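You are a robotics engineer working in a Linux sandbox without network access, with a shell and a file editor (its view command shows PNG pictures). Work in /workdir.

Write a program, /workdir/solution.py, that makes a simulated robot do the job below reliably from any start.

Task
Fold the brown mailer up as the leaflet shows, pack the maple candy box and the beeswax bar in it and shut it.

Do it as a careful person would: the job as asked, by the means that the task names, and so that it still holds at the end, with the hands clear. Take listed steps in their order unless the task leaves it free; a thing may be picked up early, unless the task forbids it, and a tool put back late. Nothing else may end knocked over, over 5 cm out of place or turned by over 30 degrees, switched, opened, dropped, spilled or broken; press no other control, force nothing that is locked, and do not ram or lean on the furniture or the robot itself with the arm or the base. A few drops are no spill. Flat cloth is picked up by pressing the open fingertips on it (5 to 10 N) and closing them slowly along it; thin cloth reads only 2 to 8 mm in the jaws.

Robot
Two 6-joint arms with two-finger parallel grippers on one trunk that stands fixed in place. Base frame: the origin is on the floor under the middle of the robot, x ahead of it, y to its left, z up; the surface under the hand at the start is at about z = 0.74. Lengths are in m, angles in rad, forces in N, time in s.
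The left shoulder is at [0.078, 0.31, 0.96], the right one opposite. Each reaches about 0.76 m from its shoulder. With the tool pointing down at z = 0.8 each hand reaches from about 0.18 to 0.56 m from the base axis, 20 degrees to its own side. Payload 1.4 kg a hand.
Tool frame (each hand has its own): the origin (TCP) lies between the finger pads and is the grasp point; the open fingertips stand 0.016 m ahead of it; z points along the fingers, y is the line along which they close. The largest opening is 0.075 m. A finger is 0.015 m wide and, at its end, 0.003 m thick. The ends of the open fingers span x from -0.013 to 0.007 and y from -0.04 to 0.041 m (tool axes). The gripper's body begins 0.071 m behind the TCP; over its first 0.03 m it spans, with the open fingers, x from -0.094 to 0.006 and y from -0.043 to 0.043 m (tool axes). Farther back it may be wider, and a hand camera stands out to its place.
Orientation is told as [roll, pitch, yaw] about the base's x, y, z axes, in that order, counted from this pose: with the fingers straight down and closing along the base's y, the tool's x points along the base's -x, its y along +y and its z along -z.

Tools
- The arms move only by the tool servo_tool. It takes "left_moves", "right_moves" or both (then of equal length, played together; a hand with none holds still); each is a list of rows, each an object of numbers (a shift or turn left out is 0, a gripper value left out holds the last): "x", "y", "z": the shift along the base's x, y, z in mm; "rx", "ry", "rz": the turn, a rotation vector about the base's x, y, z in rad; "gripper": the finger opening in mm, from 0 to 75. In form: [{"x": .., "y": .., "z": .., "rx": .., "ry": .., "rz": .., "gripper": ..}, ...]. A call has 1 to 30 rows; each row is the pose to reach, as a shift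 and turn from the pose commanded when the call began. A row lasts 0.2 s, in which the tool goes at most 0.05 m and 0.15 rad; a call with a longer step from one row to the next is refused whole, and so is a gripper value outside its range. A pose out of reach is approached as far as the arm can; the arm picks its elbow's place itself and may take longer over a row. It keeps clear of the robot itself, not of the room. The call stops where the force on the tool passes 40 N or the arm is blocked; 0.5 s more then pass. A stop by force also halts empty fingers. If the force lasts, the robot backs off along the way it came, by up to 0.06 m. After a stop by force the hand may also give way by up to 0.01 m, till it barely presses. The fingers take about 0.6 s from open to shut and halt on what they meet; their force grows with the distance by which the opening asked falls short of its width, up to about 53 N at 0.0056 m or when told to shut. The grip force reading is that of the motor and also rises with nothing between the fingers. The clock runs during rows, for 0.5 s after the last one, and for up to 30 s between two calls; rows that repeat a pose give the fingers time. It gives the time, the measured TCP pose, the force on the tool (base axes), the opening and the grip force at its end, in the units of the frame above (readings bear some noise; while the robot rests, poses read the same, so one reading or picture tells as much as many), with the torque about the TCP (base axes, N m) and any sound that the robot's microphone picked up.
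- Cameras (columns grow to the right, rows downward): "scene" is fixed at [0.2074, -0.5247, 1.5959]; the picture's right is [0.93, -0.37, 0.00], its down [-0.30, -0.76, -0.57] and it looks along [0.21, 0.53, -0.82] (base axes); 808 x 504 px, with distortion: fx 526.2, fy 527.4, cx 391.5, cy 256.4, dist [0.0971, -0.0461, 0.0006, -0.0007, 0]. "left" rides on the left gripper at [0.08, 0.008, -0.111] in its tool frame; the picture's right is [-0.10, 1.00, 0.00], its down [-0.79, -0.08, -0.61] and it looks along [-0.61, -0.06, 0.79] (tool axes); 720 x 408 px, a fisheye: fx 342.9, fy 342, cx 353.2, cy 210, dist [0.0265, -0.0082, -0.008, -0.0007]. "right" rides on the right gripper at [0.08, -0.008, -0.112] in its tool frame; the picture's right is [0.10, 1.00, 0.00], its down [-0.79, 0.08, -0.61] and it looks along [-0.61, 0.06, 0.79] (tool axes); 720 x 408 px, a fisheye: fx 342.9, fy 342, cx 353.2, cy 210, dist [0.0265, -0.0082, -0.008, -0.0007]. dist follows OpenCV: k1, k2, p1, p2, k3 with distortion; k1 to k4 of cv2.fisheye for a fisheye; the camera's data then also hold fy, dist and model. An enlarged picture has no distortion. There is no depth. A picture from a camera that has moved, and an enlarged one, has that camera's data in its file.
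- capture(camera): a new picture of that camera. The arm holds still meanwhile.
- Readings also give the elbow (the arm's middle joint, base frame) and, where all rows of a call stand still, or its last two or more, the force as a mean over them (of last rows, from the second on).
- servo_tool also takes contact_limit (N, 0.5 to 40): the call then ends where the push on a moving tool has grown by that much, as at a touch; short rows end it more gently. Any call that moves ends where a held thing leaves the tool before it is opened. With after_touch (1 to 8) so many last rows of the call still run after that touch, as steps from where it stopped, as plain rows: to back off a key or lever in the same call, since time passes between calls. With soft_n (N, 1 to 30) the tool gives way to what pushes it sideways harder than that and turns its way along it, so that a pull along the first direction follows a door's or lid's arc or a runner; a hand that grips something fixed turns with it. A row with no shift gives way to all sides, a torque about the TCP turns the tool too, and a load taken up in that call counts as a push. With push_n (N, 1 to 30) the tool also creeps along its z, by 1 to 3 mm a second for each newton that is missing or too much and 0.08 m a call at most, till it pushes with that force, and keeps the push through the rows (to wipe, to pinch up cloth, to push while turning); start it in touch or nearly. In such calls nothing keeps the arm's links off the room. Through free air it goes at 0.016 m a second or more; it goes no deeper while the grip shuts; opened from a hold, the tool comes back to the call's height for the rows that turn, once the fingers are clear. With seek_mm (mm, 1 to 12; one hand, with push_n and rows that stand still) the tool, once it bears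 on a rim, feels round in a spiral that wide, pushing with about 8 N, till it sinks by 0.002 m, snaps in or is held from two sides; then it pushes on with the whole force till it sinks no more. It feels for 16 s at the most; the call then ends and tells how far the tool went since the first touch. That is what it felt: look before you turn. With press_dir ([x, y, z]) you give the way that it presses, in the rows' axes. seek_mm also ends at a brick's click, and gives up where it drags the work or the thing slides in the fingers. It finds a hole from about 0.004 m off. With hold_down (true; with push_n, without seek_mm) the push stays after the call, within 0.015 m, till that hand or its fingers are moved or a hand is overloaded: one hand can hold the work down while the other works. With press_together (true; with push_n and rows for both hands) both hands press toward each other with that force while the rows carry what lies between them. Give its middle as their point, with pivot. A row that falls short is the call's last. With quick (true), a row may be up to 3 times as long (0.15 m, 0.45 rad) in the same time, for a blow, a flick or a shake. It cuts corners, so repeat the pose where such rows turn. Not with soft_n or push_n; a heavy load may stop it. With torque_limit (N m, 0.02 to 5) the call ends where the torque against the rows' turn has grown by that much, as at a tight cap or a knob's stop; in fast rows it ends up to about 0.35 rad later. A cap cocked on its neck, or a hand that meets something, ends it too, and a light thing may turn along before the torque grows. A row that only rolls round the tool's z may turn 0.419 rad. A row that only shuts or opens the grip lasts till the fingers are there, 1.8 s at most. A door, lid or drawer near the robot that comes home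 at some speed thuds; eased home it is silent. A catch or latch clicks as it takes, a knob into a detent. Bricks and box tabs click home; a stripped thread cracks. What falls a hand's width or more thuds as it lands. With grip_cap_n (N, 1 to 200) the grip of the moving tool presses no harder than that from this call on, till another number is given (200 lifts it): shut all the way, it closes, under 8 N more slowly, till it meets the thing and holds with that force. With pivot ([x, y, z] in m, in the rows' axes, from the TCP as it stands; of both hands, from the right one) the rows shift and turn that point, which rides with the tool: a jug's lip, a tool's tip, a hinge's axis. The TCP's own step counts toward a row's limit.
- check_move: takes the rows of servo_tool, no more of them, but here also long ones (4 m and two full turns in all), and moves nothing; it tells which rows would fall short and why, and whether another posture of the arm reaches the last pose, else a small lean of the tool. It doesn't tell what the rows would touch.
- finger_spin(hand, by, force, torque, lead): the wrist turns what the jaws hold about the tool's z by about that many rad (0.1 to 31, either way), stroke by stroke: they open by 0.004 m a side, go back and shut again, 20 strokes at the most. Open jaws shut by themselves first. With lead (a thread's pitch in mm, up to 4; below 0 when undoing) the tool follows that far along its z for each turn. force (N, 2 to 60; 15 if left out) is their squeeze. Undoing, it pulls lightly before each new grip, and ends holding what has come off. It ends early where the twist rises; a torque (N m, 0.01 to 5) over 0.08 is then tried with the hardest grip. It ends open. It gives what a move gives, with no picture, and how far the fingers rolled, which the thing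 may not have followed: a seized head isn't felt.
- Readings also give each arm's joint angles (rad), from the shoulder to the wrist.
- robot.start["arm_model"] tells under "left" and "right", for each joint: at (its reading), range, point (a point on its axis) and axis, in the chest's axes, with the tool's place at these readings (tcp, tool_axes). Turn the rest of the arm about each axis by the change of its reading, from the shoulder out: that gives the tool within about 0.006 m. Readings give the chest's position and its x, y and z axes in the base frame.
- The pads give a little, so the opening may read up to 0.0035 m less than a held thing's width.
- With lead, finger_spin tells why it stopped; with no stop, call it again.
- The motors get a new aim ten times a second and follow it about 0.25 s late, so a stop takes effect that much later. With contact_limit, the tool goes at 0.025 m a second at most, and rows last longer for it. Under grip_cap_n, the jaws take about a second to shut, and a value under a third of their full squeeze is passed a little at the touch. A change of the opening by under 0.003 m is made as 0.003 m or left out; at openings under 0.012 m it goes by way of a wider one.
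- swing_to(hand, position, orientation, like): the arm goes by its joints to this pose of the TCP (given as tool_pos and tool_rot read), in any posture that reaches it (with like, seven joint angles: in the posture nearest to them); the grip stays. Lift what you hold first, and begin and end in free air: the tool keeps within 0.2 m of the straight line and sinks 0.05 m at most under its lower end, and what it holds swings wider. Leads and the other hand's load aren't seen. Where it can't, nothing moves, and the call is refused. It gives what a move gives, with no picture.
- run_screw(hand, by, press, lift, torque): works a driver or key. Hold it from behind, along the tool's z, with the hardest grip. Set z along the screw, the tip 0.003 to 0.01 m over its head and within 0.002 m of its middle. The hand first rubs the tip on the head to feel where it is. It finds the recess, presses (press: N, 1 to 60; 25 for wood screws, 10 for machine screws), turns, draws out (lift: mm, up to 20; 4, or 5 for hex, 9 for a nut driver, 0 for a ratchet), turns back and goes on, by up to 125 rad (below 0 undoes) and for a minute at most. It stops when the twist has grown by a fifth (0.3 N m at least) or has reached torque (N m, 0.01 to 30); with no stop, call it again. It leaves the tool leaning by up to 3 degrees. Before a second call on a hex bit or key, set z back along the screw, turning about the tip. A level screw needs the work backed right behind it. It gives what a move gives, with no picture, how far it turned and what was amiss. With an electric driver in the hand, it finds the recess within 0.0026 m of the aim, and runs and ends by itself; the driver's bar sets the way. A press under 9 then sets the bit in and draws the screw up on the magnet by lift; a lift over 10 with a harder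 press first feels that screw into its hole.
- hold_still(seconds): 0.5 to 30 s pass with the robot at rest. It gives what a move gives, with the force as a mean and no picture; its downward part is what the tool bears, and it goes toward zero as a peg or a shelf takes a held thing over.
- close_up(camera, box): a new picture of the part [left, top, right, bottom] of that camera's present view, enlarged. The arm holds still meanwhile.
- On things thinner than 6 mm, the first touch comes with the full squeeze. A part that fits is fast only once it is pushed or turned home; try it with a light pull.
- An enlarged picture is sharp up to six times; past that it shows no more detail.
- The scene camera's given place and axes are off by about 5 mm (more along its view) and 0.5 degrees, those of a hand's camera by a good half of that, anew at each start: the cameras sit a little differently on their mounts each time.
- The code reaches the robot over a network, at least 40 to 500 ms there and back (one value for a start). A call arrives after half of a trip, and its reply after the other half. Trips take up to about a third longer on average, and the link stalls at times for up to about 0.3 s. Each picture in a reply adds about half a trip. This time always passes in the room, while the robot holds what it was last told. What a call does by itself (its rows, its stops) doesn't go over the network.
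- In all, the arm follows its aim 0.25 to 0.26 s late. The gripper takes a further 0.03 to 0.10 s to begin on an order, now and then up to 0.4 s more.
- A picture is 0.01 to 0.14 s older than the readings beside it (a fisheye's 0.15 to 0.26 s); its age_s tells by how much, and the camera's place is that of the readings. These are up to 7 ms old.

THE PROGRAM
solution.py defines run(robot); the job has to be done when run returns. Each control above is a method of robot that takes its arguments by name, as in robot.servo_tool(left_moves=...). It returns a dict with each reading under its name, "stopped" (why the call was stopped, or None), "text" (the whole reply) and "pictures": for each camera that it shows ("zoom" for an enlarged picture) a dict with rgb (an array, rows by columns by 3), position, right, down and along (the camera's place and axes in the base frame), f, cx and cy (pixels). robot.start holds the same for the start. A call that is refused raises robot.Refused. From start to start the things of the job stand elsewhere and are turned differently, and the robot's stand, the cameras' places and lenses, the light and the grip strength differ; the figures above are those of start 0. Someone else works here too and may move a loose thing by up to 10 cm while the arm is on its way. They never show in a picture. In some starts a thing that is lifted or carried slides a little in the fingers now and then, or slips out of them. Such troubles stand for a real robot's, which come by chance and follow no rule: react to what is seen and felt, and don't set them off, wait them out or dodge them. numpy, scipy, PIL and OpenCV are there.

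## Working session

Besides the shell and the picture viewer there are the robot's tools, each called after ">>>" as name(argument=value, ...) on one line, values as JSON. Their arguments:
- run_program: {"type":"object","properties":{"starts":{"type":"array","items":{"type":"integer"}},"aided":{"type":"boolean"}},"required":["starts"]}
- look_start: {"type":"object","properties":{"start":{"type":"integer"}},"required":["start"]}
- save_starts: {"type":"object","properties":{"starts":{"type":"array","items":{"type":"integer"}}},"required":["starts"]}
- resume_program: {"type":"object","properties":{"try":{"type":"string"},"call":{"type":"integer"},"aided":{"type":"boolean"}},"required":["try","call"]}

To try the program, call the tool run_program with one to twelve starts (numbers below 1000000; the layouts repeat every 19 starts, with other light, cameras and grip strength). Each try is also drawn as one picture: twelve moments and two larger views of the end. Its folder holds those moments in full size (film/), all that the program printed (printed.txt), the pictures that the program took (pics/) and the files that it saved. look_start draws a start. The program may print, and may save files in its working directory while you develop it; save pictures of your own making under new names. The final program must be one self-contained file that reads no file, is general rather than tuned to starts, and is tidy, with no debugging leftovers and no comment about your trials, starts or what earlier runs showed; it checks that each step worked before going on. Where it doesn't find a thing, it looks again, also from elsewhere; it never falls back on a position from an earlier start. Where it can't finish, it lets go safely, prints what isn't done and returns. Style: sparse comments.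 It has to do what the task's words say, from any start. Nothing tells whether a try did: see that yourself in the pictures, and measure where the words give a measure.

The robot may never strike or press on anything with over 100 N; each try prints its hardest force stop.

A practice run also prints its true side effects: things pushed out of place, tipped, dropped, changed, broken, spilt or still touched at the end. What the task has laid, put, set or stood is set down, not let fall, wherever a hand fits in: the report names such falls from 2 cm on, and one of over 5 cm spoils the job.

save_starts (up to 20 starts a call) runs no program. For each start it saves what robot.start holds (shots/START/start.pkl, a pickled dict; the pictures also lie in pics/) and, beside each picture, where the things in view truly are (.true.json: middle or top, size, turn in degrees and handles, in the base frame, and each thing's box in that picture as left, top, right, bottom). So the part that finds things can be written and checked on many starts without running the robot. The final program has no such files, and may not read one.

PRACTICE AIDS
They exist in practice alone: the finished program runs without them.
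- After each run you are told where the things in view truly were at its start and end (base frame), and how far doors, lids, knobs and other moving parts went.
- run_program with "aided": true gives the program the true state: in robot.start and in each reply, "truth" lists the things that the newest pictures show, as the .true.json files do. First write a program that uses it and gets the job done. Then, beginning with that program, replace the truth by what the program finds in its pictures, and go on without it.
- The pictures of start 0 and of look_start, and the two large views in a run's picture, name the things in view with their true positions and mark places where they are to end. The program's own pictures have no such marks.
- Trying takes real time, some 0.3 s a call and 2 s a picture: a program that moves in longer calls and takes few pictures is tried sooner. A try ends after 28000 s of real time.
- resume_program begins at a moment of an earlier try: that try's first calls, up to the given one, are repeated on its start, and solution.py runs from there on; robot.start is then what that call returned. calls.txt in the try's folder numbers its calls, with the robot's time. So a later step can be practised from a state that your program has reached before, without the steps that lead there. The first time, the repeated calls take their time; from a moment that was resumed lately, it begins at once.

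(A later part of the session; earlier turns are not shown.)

```bash
cd /workdir && wc -l src/*.py && cat src/e_job.py
```

```text
  287 src/a_core.py
  198 src/b_motion.py
  265 src/c_vision.py
  260 src/d_job.py
  581 src/e_job.py
 1591 total


# ---------------------------------------------------------------- the job

def step(name, done, action, *subject):
    return name, functools.partial(done, *subject), functools.partial(action, *subject)


class Job(Workplace):
    """The steps. Card springs back to about 0.6 of the angle that it was held at, so most folds go far past square."""

    def on_wing(self, arm, angles, gap=0, depth=30, out=90, near=-20, pace=15):
        """The fingers on both faces of the lid's wing, with the hinges at these angles."""
        return self.at(arm, 178, 77 + depth, 1.4, out=out, near=near, gap=gap, pace=pace,
                       m=self.m.changed(angles), panel=('wing', arm.side))

    def take_wing(self, arm, angle, near=-20):
        """Pinches the wing and turns it to the angle."""
        wing = 'wing', arm.side
        out = 90 - angle + self.m[wing]
        self.travel({arm: self.on_wing(arm, {}, 60, 80, out, near)})
        self.go(arm, self.on_wing(arm, {}, 60, 30, out, near), self.on_wing(arm, {wing: angle}, near=near), rest=3)
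        say(self, 'take wing', arm)  #D
        check(arm.has_card(), 'the fingers missed the wing')

    def lift_wing(self, attempt):
        """Lifts the edge of the right wing off the table, so that it serves as a handle."""
        arm, push = self.right, 7 + 1.5 * (attempt % 3)

        def aim(v, z, force=(0, 0, 0), pace=4):
            return self.at(arm, 181, v, z, out=10, gap=60, finger=1, force=force, pace=pace)

        def arc(angle, inward, up=0.5):
            return aim(77 + 54 * cos(angle), 54 * sin(angle), pace=8, force=(
                0, -inward * cos(0.75 * angle) - up * sin(angle), up * cos(angle) - inward * sin(0.75 * angle)))

        self.hope = {('wing', RIGHT): 25}
        self.travel({arm: aim(145, 25)})
        self.press(self.left, 178, 30, 22, yaw=20)
        self.go(arm, aim(141, 0, (0, 0, -1)), aim(126, 0, (0, 0, -1)), aim(131, 0, (0, -push, -1)))
        say(self, 'touch', arm, 1)  #D
        self.go(arm, *[arc(angle, push) for angle in range(8, 66, 8)], rest=5)
        say(self, 'lift', arm, 1)  #D
        self.go(arm, arc(32, push, 0), arc(32, 0, 0), aim(146, 45, pace=15))
        self.lift(self.left)
        self.look()

    def fold_back(self, attempt):
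        """Folds the back wall by the right wing."""
        arm, holder, wing = self.right, self.left, ('wing', RIGHT)

        def lean(back):
            return np.interp(back, [0, 30, 70, 100, 130], [52, 45, 15, -8, -15])

        def aim(back, gap=0, lid=None, depth=30, down=0, effort=1, rest=0, pace=12):
            lid = lid or np.interp(back, [0, 70, 100], [0, 70, 90])
            m = self.m.changed({'back': back, 'lid': lid - back, wing: lean(back)})
            bend = back - lid
            push = effort * (0.080 * min(back / 2, back - rest) + 0.072 * np.clip(bend - 0.4 * rest, 0, max(17, bend / 2)))
            if back < 90:
                force = -push * sin(back), 0, push * cos(back)
            else:
                down = min(down, push / max(-cos(back), 1e-3))
                force = -(push + down * cos(back)) / sin(back), 0, -down
            return self.at(arm, *m.point(wing, 178, 77 + depth, 1.4, RIGHT), out=90 - lean(back), near=-20, roll=lid,
                           gap=gap, force=force, pace=pace, m=m)

        if self.m['back'] < 20:
            self.bring(np.clip(self.far - 302, 290, 325), 10, -17)
            retry(lambda: self.m[wing] > 14, self.lift_wing, 5, self.recover)
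            under = [self.at(arm, 178, v, z, out=out, near=-20, gap=50, finger=1, pace=10)
                     for v, z, out in ((150, 25, 30), (140, 7, 35), (110, 12, 38))]
            self.travel({arm: under[0]})
            self.press(holder, -25, 38, 25, yaw=6, gap=56, out=46)
            self.go(arm, *under, aim(0, 14), aim(0), rest=3)
            say(self, 'pinch', arm)  #D
            check(arm.has_card(), 'the fingers missed the wing')
        else:
            self.stand_by(arm)
            self.press(holder, -25, 38, 25, yaw=6, gap=56, out=46)
            self.take_wing(arm, lean(self.m['back'] + self.m['lid']))
        self.hope = {'back': 78, 'lid': -26, wing: -2}
        self.go(arm, *[aim(back) for back in range(10, 121, 10) if back > self.m['back']], aim(120, down=10))
        say(self, 'down', arm)  #D
        self.go(holder, holder.aim.shifted(), self.at(holder, -30, 200, 60, out=40, spin=90, yaw=10))
        self.go(arm, aim(130, down=12, pace=8), aim(140, down=14, pace=8), aim(148, down=14, pace=8), rest=2)
        for down in (17, 20, 23, 26):
            if self.where(arm)[2] > 96:
                self.go(arm, aim(152, down=down, effort=down / 14), rest=2)
        self.go(arm, aim(150, down=14))
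        self.wait(8)
        say(self, 'held', arm)  #D
        self.go(arm, *[aim(back, down=6, rest=85) for back in (140, 130, 120)], aim(110, lid=80, effort=0),
                aim(95, lid=65, effort=0))
        self.go(arm, aim(95, 40, lid=65, effort=0), aim(95, 40, lid=65, depth=85, effort=0))
        self.look()

    def tip_forward(self, attempt):
        """Starts the front crease: holds the front wall flat and tips the rest up over it."""
        arm, holder, wing = self.right, self.left, ('wing', RIGHT)
        self.bring(385, 0, 0)

        def aim(tilt):
            angles = {'back': self.m['back'] + 5 + min(tilt / 2, 10), 'lid': self.m['lid'] - 0.4 * tilt, wing: 35}
            return self.on_wing(arm, angles).turned(self.m.world([-54, 0, 1.4]), turn(-self.m.R[:, 1] * np.radians(tilt)))

        self.stand_by(arm)
        self.press(holder, -78, 30, 15 + 4 * attempt, out=48, gap=20, yaw=22)
        self.take_wing(arm, 35)
        self.hope = {'front': 26, wing: 9, 'x': self.m['x'] + 15}
        self.go(arm, *map(aim, range(10, 56, 5)), rest=15)
        say(self, 'up', arm)  #D
        self.go(arm, *map(aim, (45, 35, 25)))
        self.go(holder, holder.aim.shifted(), holder.aim.shifted(self.m.R @ [0, 50, 60]))
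        self.go(arm, *map(aim, (15, 5, 0)), self.on_wing(arm, {}, 60, 30, 55), self.on_wing(arm, {}, 60, 90, 55))
        self.look()

    def fold_front(self, attempt):
        arm, holder = self.right, self.left
        retry(lambda: self.m['front'] > 16, self.tip_forward, 3, self.recover)

        def aim(angle, radius=50, push=None, rest=self.m['front'], gap=0):
            push = 0.1 * np.clip(angle - rest, 0, angle / 2) if push is None else push
            return self.at(arm, -54 - radius * cos(angle) - 4 * sin(angle), 45, 1.4 + radius * sin(angle) - 2 * cos(angle),
                           out=35, spin=90, roll=np.interp(angle, [30, 90, 140], [3, 15, 0]), gap=gap, finger=1, pace=8,
                           force=Ry(angle) @ [0.15 * push, 0, push], m=self.m.changed({'front': angle}))

        first, self.hope = self.m['front'] - 16, {'front': 85}
        self.stand_by(arm)
        self.press(holder, 20, 60, 26, out=35, gap=10, yaw=10)
        self.travel({arm: aim(first + 12, 75, 0)})
        self.go(arm, aim(first, 66, 0))
        say(self, 'low', arm)  #D
        self.go(arm, *[aim(angle) for angle in range(20, 131, 10) if angle > first],
                aim(140, push=9), aim(146, push=16 + 3 * attempt))
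        self.wait(9)
        say(self, 'held', arm)  #D
        self.go(arm, *[aim(angle, rest=88, gap=70 - angle / 2) for angle in range(140, 60, -10)], aim(70, 95, 0, gap=35))
        self.stand_by(arm)
        self.lift(holder)
        self.look()

    def fold_ear(self, arm, wall, top):
        """Pushes an ear round with a fingertip."""
        ear, way = (wall + ' ear', arm.side), 1 if wall == 'back' else -1

        def aim(angle, radius=38, rest=self.m[ear], pace=9):
            push = 0.87 * np.clip(angle - rest, 0, max(13, angle / 2)) / radius
            if wall == 'back':
                point = 71, 85 + radius, 1.4 - np.interp(angle, [0, 90, 145], [8, 5, 7])
                lean = {'out': 56, 'yaw': np.interp(angle, [0, 60, 145], [12, 14, 36])}
            else:
                point = -70, 85 + radius, -3.6
                lean = {'out': 45, 'spin': np.interp(angle, [50, 120], [108, 65])}
            return self.at(arm, *self.m.changed({ear: angle}).point(ear, *point, arm.side), pace=pace,
                           m=self.m.changed({ear: max(angle, rest)}),  #D
                           force=(-way * push * cos(angle), -push * sin(angle), 0), **lean)

        start = self.m[ear]
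        self.travel({arm: aim(start - 14, 68)})
        self.go(arm, aim(start - 18, pace=15), *map(aim, np.arange(top, start, -10)[::-1]))
        self.wait(6)
        say(self, 'held ' + wall, arm)  #D
        self.go(arm, *[aim(angle, rest=92) for angle in np.arange(top - 10, 60, -10)], aim(60, 62, rest=92))
        self.m = self.m.changed({ear: 92})

    def fold_ears(self, arm, attempt):
        self.bring(382, 0, 0)
        self.hope = {('back ear', arm.side): 92, ('front ear', arm.side): 92}
        self.press(self.other(arm), 0, 150, 24, out=35)
        for wall in ('back', 'front'):
            if not self.ear_in(wall, arm.side):
                self.fold_ear(arm, wall, (158 if wall == 'back' else 152) + 8 * attempt)
        self.lift(self.other(arm))
        self.look()

    def ear_in(self, wall, side):
        return self.m[wall + ' ear', side] > 80

    def stand_lid(self, attempt):
        """Brings the back wall and the lid upright, and bends the right wing out of the side wall's way."""
        arm, holder, wing = self.right, self.left, ('wing', RIGHT)

        def aim(back, lid, near, gap=0, depth=30):
            angles = {'back': back, 'lid': lid, wing: np.interp(back + lid, [30, 92, 106], [38, -6, -26])}
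            return self.on_wing(arm, angles, gap, depth, near=near)

        self.bring(382, 0, 0)
        self.hope = {'back': 86, 'lid': 1, wing: -5}
        self.press(holder, -8, 147, 24, out=45, gap=60)
        self.take_wing(arm, np.interp(self.m['back'] + self.m['lid'], [30, 90], [38, 15]), -14)
        self.go(arm, *[aim(*angles, -14) for angles in np.linspace([self.m['back'], self.m['lid']], [80, -10], 4)],
                aim(80, -10, -14, 14), aim(80, -10, -14, 14), aim(80, -10, -38, 14), aim(80, -10, -38), rest=3)
        say(self, 'regrip', arm)  #D
        self.go(arm, *[aim(*angles, -38) for angles in np.linspace([80, -10], [96 + 5 * attempt, 14], 6)])
        self.wait(5)
        say(self, 'forward', arm)  #D
        self.go(arm, aim(89, 1, -38), aim(89, 1, -38, 50), aim(89, 1, -38, 50, 80))
        self.lift(holder)
        self.look()

    def roll_side(self, arm, attempt):
        """Stands a side wall up, rolls it over the ears and presses its tabs home."""
        holder, side = self.other(arm), arm.side
        outer, top, inner = (('outer', side), ('top', side), ('inner', side))

        def scoop(v, z, yaw=20, pace=12):
            return self.at(arm, -8, v, z, out=52, yaw=yaw, pace=pace)

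        def curl(wall, fold, gap=None, out=None, grip=None, depth=38, near=44, push=0, force=(0, 0, 0), pace=10):
            """The inboard finger on the inner wall; with grip, the outboard one that far up the outer wall."""
            share = np.interp(fold, [0, 24, 102, 155], [0, 12, 80, 80])
            m = self.m.changed({outer: wall, top: share, inner: fold - share})
            u = np.interp(near, [10, 44], [-8, 30])
            point = m.point(inner, u, 158.2 + depth, 0, side)
            if grip:
                across = m.point(outer, u, 88.3 + grip, 0, side) - point
                gap, out = norm(across), np.degrees(np.arctan2(-across[2], across[1]))
            return self.at(arm, *point, out=out, near=near, gap=gap, finger=-1, m=m, pace=pace,
                           force=force + Rx(wall + fold) @ [0, 0, push])

        def squeeze(z, gap, out, pace=30):
            return self.at(arm, 30, 90, z, near=44, out=out, gap=gap, finger=1, pace=pace,
                           force=(0, -1, -1.5 if gap > 25 else 0))

        def palm(z, down=0, gap=0, pace=5):
            return self.at(arm, 30, 85, z, near=44, gap=gap, force=(0, 0, -down), pace=pace, back=85)

        self.bring(384, 0, 0)
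        self.clicks, self.hope = 0, rolled_wall(side) | {'front': 89, 'back': 89}
        self.travel({arm: scoop(240, 40)})
        for each in self.arms:
            self.settle(each)
        self.take_front(holder)
        tipped = self.on_front(holder, 88, force=1.5).turned(self.m.world([0, -88 * side, 0]),
                                                             turn(self.m.R[:, 0] * np.radians(7) * side))
        self.go(holder, self.on_front(holder, 88), tipped, rest=2)
        self.go(arm, scoop(240, 25), scoop(235, 11, pace=6), scoop(198, 11, 15))
        self.move({arm: [curl(15, 10, 0, 55, near=10)], holder: [self.on_front(holder, 86)]})
        self.go(holder, self.on_front(holder, 86, force=18), rest=2)
        say(self, 'set', holder)  #D
        self.go(arm, *[curl(wall, 11, gap, 50, near=near, push=1.2, force=(0.6, 0, 0))
                       for wall, gap, near in ((30, 10, 18), (45, 40, 26), (60, 72, 34), (75, 72, 42), (90, 72, 44))])
        say(self, 'up', arm, -1)  #D
        self.go(arm, *[curl(90, fold, 72, 45, push=2.8) for fold in (25, 40, 55, 70)],
                curl(90, 85, 72, 40, push=2.8, force=(0, -0.5, 0)),
                curl(90, 102, 68, 35, depth=42, push=2.8, force=(0, -1, 0)))
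        say(self, '102', arm, -1)  #D
        self.go(arm, curl(90, 118, grip=24, depth=46, force=(0, -1, -2.5), pace=6),
                curl(90, 135, grip=20, depth=50, force=(0, -1, -2), pace=6), squeeze(14, 40, 4, pace=5),
                squeeze(14, 34, 0), squeeze(14, 28, 0), squeeze(15, 22, 0), squeeze(16, 16, 3), squeeze(16, 10, 6),
                squeeze(16, 10, 6).shifted(gap=0), rest=4)
        say(self, 'squeezed', arm, -1)  #D
        if arm.gap < 13:
            self.go(arm, palm(14), grip_cap_n=6, rest=1)
            self.go(arm, palm(12, 10), palm(12, 20), palm(12, 27), rest=2)
            say(self, 'palm', arm)  #D
        self.go(arm, palm(14), palm(14, gap=30), palm(85, gap=30, pace=15), grip_cap_n=200)
        self.leave_front(holder)
        self.look()
        for force in (17, 25):
            if self.m.rolled(side) and self.clicks < 2:
                self.hold_wall(arm, force)
                self.lift(arm, 15)

    def on_item(self, arm, place, z, gap=75, near=0, out=0, pace=30):
        return self.at(arm, -6, 0, z, near=near, out=out, gap=gap, pace=pace, m=place)

    def search(self, item):
        """Looks the table over till it sees the item whole."""
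        for posture in SEARCH:
            self.travel({arm: self.at(arm, *posture, gap=75, m=ROOM) for arm in self.arms}, rest=2)
            error, place = min((find_item(item, self.view(arm)) for arm in self.arms), key=lambda found: found[0])
            if error < 3.5:
                item.place = place
< truncated lines 283-296 >
...k(merit(grip) > 3, f'the {item.name} is out of reach')
        return grip

    def pick(self, item, nears):
        """Takes the item up, once a look from just above shows it where it is expected."""
        for _ in range(6):
            if not item.place:
                self.search(item)
            arm, place, near, out = self.grips(item, nears)
            self.travel({arm: self.on_item(arm, place, 45, near=near, out=out)}, rest=2)
            error, item.place = find_item(item, self.view(arm))
            dev_item(self, item, error, near, out)  #D
            if error > 3.5:
                item.place = None
                continue
            skew = (item.place.yaw - place.yaw + 90) % 180 - 90
            if norm(item.place.origin - place.origin) > 15 or abs(skew) > 10:
                continue
            place = Place(*item.place.origin[:2], place.yaw + skew)
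            aim = self.on_item(arm, place, 5 + abs(out) / 3, near=near, out=out, pace=10)
            self.go(arm, aim.shifted(UP * 25, pace=12), aim, rest=1)
            self.go(arm, aim.shifted(gap=0), grip_cap_n=10, rest=5)
            say(self, 'grip', arm)  #D
            if arm.holds(item):
                self.go(arm, aim.shifted(UP * 18, gap=0, pace=9), carrying=True)
                return arm, near
            self.go(arm, aim, aim.shifted(UP * 45))
        raise Trouble(f'the {item.name} could not be gripped')

    def park(self, item, attempt):
        self.set_aside(item, *self.pick(item, (0, 15, 30)))

    def set_aside(self, item, arm, near):
        """Sets the item down where it is out of the way and easy to take again."""
        blocked = ~self.bare | (norm(GRID - self.m.origin) < 225)
        for other in self.items:
            if other is not item and other.place:
                blocked |= norm(GRID - other.place.origin) < 55
        room = cv2.distanceTransform(np.uint8(~blocked), cv2.DIST_L2, 5) * CELL
        cost = norm(GRID[..., :2] - [460, 410 * arm.side]) + 5 * np.maximum(70 - room, 0)
        place = Place(*GRID.reshape(-1, 3)[cost.argmin(), :2], 0)
        self.travel({arm: self.on_item(arm, place, 24, 0, near)}, load=item)
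        self.go(arm, self.on_item(arm, place, 4, 0, near, pace=5), carrying=True, rest=1)
        check(arm.holds(item), f'the {item.name} slipped')
        self.go(arm, self.on_item(arm, place, 4, 75, near), self.on_item(arm, place, 45, 75, near, pace=15))
        self.go(arm, arm.aim, grip_cap_n=200)
        item.place = place

    def parked(self, item):
        return item.place and abs(item.place.origin[1]) > 350 and item.place.yaw == 0

    def corners(self, item):
        """The u and v of the item's corners."""
        return self.m.local(item.place.world(item.corners)).T[:2]

    def boxed(self, item):
        return item.place and (np.abs(self.corners(item).mean(1)) < [45, 72]).all()

    def berth(self, item):
        """Where across the box the item is to lie: the first one on the left."""
        return (49 - 0.35 * item.size[1]) * (LEFT if item is self.items[0] else RIGHT)

    def packed(self, item):
        """Whether it lies in its half of the box, clear of where the wings and the tuck flap come down."""
        if self.boxed(item):
            u, v = self.corners(item)
            return u.min() > -49 and np.abs(v).max() < 75 and (v * np.sign(self.berth(item))).min() > -7

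    def look_in(self, item):
        error, place = min((find_item(item, view, CARD) for view in self.look()), key=lambda found: found[0])
        item.place = place  #D
        dev_item(self, item, error, *self.m.local(place.origin)[:2].round())  #D
        item.place = place if error < 6 else None

    def lay_in(self, item):
        """Lays the item in the box, leaning the hand inward so that the fingers clear the wall."""
        for each in self.arms:
            self.stand_by(each)
        arm, near = self.pick(item, (30,))
        berth, width = self.berth(item) * arm.side, item.size[1]
        way = np.sign(berth)

        def aim(u, v, z, gap=0, pace=20):
            return self.at(arm, u, v, z, near=near, out=-7 * way, gap=gap, pace=pace)

        try:
            self.travel({arm: aim(-4, 200, 88)}, load=item)
            self.go(arm, aim(-4, berth - 9 * way, 88), carrying=True, rest=1)
            check(arm.holds(item), f'the {item.name} slipped')
            self.go(arm, aim(-2, berth - 2 * way, 25, pace=12), aim(0, berth, 11, pace=5), aim(4, berth, 9, pace=3),
                    carrying=True, rest=1)
        except Trouble:
            if arm.holds(item):
                arm.take_over(arm.sent)
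                self.go(arm, arm.aim.shifted(UP * (88 - self.where(arm)[2]), pace=15), aim(-4, 200, 88), carrying=True)
                self.set_aside(item, arm, near)
            raise
        say(self, 'down', arm)  #D
        self.go(arm, aim(2, berth, 9, width + 7), rest=2)
        self.go(arm, aim(-4, berth - 3 * way, 30, width + 7, pace=10), aim(-4, berth - 10 * way, 88, width + 7, pace=15))
        self.go(arm, aim(-4, 170, 110, width + 7), grip_cap_n=200)

    def nudge(self, item):
        """Slides an item that lies amiss in the box, with both fingertips on its top."""
        arm = self.left if self.berth(item) > 0 else self.right
        u, v = self.corners(item).mean(1)
        skew = (item.place.yaw - self.m.yaw + 90) % 180 - 90
        start, end = (self.at(arm, u, v * arm.side, CARD + item.size[2], near=33, yaw=yaw * arm.side, gap=24, pace=5)
                      for u, v, yaw in ((u, v, skew / 2), (10, self.berth(item), -skew / 2)))
        force = 3 * (end.p - start.p) / norm(end.p - start.p) - 6 * UP
        self.hold_wall(self.other(arm))
        self.travel({arm: start.shifted(UP * 70)})
        self.go(arm, start.shifted(UP * 10, pace=15), start, start.shifted(force=-6 * UP), start.shifted(force=force),
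                end.shifted(force=force, pace=5), end, end.shifted(UP * 70, pace=15))
        self.lift(self.other(arm), 15)

    def pack(self, item, attempt):
        if attempt:
            self.look_in(item)
        if not self.boxed(item):
            if not self.parked(item):
                self.park(item, attempt)
            self.lay_in(item)
            self.look_in(item)
        for _ in range(2):
            if self.boxed(item) and not self.packed(item):
                self.nudge(item)
                self.look_in(item)

    def bend_wings(self, attempt):
        """Turns both wings inward as far as the hands can follow."""
        def aim(arm, angle=None, gap=0, off=0):
            wing = 'wing', arm.side
            return self.at(arm, 180 + off * sin(50), 110 + off * cos(50), 1.4, out=90, near=-50, gap=gap, pace=20,
                           m=self.m.changed({wing: angle or self.m[wing]}), panel=wing)

        self.bring(382, 0, 0)
        self.hope = {('wing', LEFT): 48, ('wing', RIGHT): 48}
        self.travel({arm: aim(arm, gap=50, off=55) for arm in self.arms})
        self.move({arm: [aim(arm, gap=50), aim(arm)] for arm in self.arms}, rest=3)
        say(self, 'pinch', self.left)  #D
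        check(all(arm.has_card() for arm in self.arms), 'the fingers missed a wing')
        self.move({arm: [aim(arm, angle) for angle in range(15, 86, 10)] for arm in self.arms})
        self.wait(7)
        self.move({arm: [aim(arm, 70), aim(arm, 55), aim(arm, 52, 30), aim(arm, 52, 30, 65)] for arm in self.arms})
        self.look()

    def hold_wall(self, arm, force=15):
        """Holds the box down by the top of a side wall."""
        self.bear(arm, self.at(arm, -28, 82, 70, out=55, spin=90, gap=20), force)

    def crease_wing(self, arm, attempt):
        """Squeezes a wing nearly flat on the lid, so that it springs back to square."""
        def aim(v, gap, behind, push=0, pace=10):
            return self.at(arm, 178, v, -behind, out=90, near=-22, gap=gap, finger=1, force=(0, -push, 0),
                           panel='lid', pace=pace)

        self.hope = {('wing', arm.side): 90}
        self.hold_wall(self.other(arm))
        self.travel({arm: aim(140, 34, 7)})
        self.go(arm, aim(102, 34, 7), aim(78, 42, 5, 2), aim(55, 42, 2, 3), aim(40, 36, 0, 2), aim(34, 32, 0, 1.5),
                aim(34, 25 - 5 * attempt, 0, 1), rest=3)
        self.wait(7)
        say(self, 'held', arm)  #D
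        self.go(arm, aim(36, 44, 4), aim(70, 68, 4, pace=20), aim(130, 68, 4, pace=25))
        self.lift(self.other(arm), 15)
        self.look()

    def fold_tuck(self, attempt):
        """Folds the tuck flap, leaning the lid back so that the hand can follow."""
        arm, holder = self.right, self.left

        def aim(tuck, lid=self.m['lid'], gap=0, off=0, push=0):
            m = self.m.changed({'tuck': tuck, 'lid': min(lid, 74 - tuck)})
            return self.at(arm, 252 + off * sin(50), 5 + off * cos(50), 1.4, out=90, near=-50, gap=gap, m=m,
                           panel='tuck').shifted(force=self.m.R[:, 0] * push, pace=20)

        start, self.hope = self.m['tuck'], {'tuck': 70, 'lid': -10}
        self.hold_wall(holder, 18)
        self.travel({arm: aim(start, gap=50, off=60)})
        self.go(arm, aim(start, gap=50), aim(start), rest=3)
        say(self, 'pinch', arm)  #D
        check(arm.has_card(), 'the fingers missed the tuck flap')
        self.go(arm, *[aim(tuck, push=2) for tuck in range(13, 134, 10) if tuck > start])
        self.wait(7)
        say(self, 'held', arm)  #D
        self.go(arm, *[aim(tuck, 0) for tuck in range(124, 73, -10)], rest=8)
        self.go(arm, aim(80, 0), aim(80, 0, 36), aim(80, 0, 36, 60))
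        self.lift(holder, 15)
        self.look()

    def open_lid(self, attempt):
        """Lifts a half-shut lid by its tuck flap and leans it back, so that it stays up."""
        def aim(lid, v=52, under=12):
            point = self.m.changed({'lid': lid}).point('tuck', 246, v, CARD + under, RIGHT)
            return self.at(self.right, *point, out=75, spin=90, yaw=15, pace=12)

        start, self.hope = self.m['lid'], {'lid': -3}
        self.hold_wall(self.left)
        self.travel({self.right: aim(start, 110, 20)})
        self.go(self.right, aim(start, under=20), *map(aim, np.linspace(start, -38 - 8 * attempt, 8)))
        self.wait(5)
        say(self, 'opened', self.right)  #D
        self.go(self.right, aim(-5), aim(10), aim(10, 110))
        self.lift(self.left, 15)
        self.look()

    def flap_steps(self):
        return [*[step(f'fold the {arm.name} wing', lambda arm: self.m['wing', arm.side] > 85, self.crease_wing, arm)
                  for arm in self.arms],
                step('fold the tuck flap', lambda: self.m['tuck'] > 58, self.fold_tuck)]

    def shut_lid(self, attempt):
        """Bears the lid down with a finger on it and one on the tuck flap, which it steers in behind the front wall."""
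        arm, holder = self.right, self.left

        def pads(lid, tuck):
            m = self.m.changed({'back': 90, 'lid': lid, 'tuck': tuck})
            return m.point('tuck', np.interp(lid, [10, 40], [259, 266]), 0, 0, RIGHT), m.point('lid', 174, 0, 0, RIGHT)

        def astride(lid, tuck, down=0, backward=0, slack=0):
            front, rear = pads(lid, tuck)
            roll = min(15, np.degrees(np.arctan2(front[2] - rear[2], rear[0] - front[0])))
            gap = min(72, (rear - front) @ [cos(lid), 0, sin(lid)] / cos(lid + roll) + slack)
            return self.at(arm, *front + Ry(roll) @ [gap / 2, 0, 0], out=45, spin=90, roll=-roll, gap=gap,
                           m=self.m.changed({'back': 90, 'lid': lid, 'tuck': tuck}),  #D
                           force=(backward, 0, -down), pace=8)

        def on_lid(lid, down, roll=0, gap=75):
            return self.at(arm, *pads(lid, 0)[1] - Ry(roll) @ [gap / 2, 0, 0], out=45, spin=90, roll=-roll, gap=gap,
                           m=self.m.changed({'back': 90, 'lid': lid, 'tuck': 95}),  #D
                           force=(0, 0, -down), pace=6)

        retry(lambda: self.m['lid'] < 5, self.open_lid, 3, self.recover)
        for _, done, action in self.flap_steps():
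            retry(done, action, 3, self.recover)
        if 'badshut' in FAULT and not attempt: astride = (lambda f: lambda lid, tuck, *a, **k: f(lid, min(tuck, 85), *a, **k))(astride)  #D
        self.bring(380, 0, 0)
        self.hope = {'lid': 91, 'tuck': 89}
        self.bear(holder, self.at(holder, -5, 84.5, 69, out=45), 13)
        lid, tuck = self.m['lid'], self.m['tuck']
        first, level = astride(lid, tuck, slack=30), max(tuck + 8, 100 - lid)
        self.travel({arm: first.shifted(UP * 28)})
        self.go(arm, first, astride(lid + 3, level, 1, slack=25), astride(lid + 3, level, 1, slack=5), rest=1)
        self.go(arm, astride(12, 110, 1.5, slack=5), astride(25, 112, 1.5, slack=4), astride(35, 118, 2, 0.5, 2),
                astride(42, 128, 2, 0.8), rest=1)
        say(self, '42 128', arm)  #D
        self.go(arm, astride(52, 124, 2.5, 0.6), astride(62, 121, 3.5), astride(69, 119, 4), rest=1)
        say(self, '69 119', arm)  #D
        self.go(arm, on_lid(72, 6, -18, 54), on_lid(77, 8, -4, 60), on_lid(80, 8), on_lid(90, 8), rest=3)
        self.wait(8)
        say(self, 'held', arm)  #D
        self.lift(arm, 60)
        self.lift(holder, 15)
        self.look()

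    def steps(self):
        """Each step's name, whether it is done, and what does it."""
        def ears_in(arm):
            return self.ear_in('back', arm.side) and self.ear_in('front', arm.side)

        return [
            step('find the mailer', lambda: self.far, self.find_mailer),
            *[step(f'set the {item.name} aside', self.parked, self.park, item) for item in self.items],
            step('fold the back wall up', lambda: self.m['back'] > 68, self.fold_back),
            step('fold the front wall up', lambda: self.m['front'] > 76, self.fold_front),
            *[step(f'fold the {arm.name} ears in', ears_in, self.fold_ears, arm) for arm in self.arms[::-1]],
            step('stand the lid up', lambda: self.m['back'] > 82 and self.m['lid'] > -12, self.stand_lid),
            *[step(f'roll the {arm.name} wall', lambda arm: self.m.rolled(arm.side), self.roll_side, arm) for arm in self.arms],
            *[step(f'pack the {item.name}', self.packed, self.pack, item) for item in self.items],
            step('bend the wings', lambda: min(self.m['wing', LEFT], self.m['wing', RIGHT]) > 35, self.bend_wings),
            *self.flap_steps(),
            step('shut the lid', lambda: self.m['lid'] > 83, self.shut_lid)]

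    def recover(self):
        self.let_go()
        for arm in self.arms:
            with contextlib.suppress(Trouble):
                self.settle(arm)
        if self.far:
            self.look()


def run(robot):
    job = Job(robot)
    steps = job.steps()
    try:
        while steps:
            retry(*steps[0][1:], 4, job.recover)
            del steps[0]
    except Trouble as trouble:
        job.let_go()
        print(f'Gave up: {trouble}. Not done:', ', '.join(step[0] for step in steps))
```

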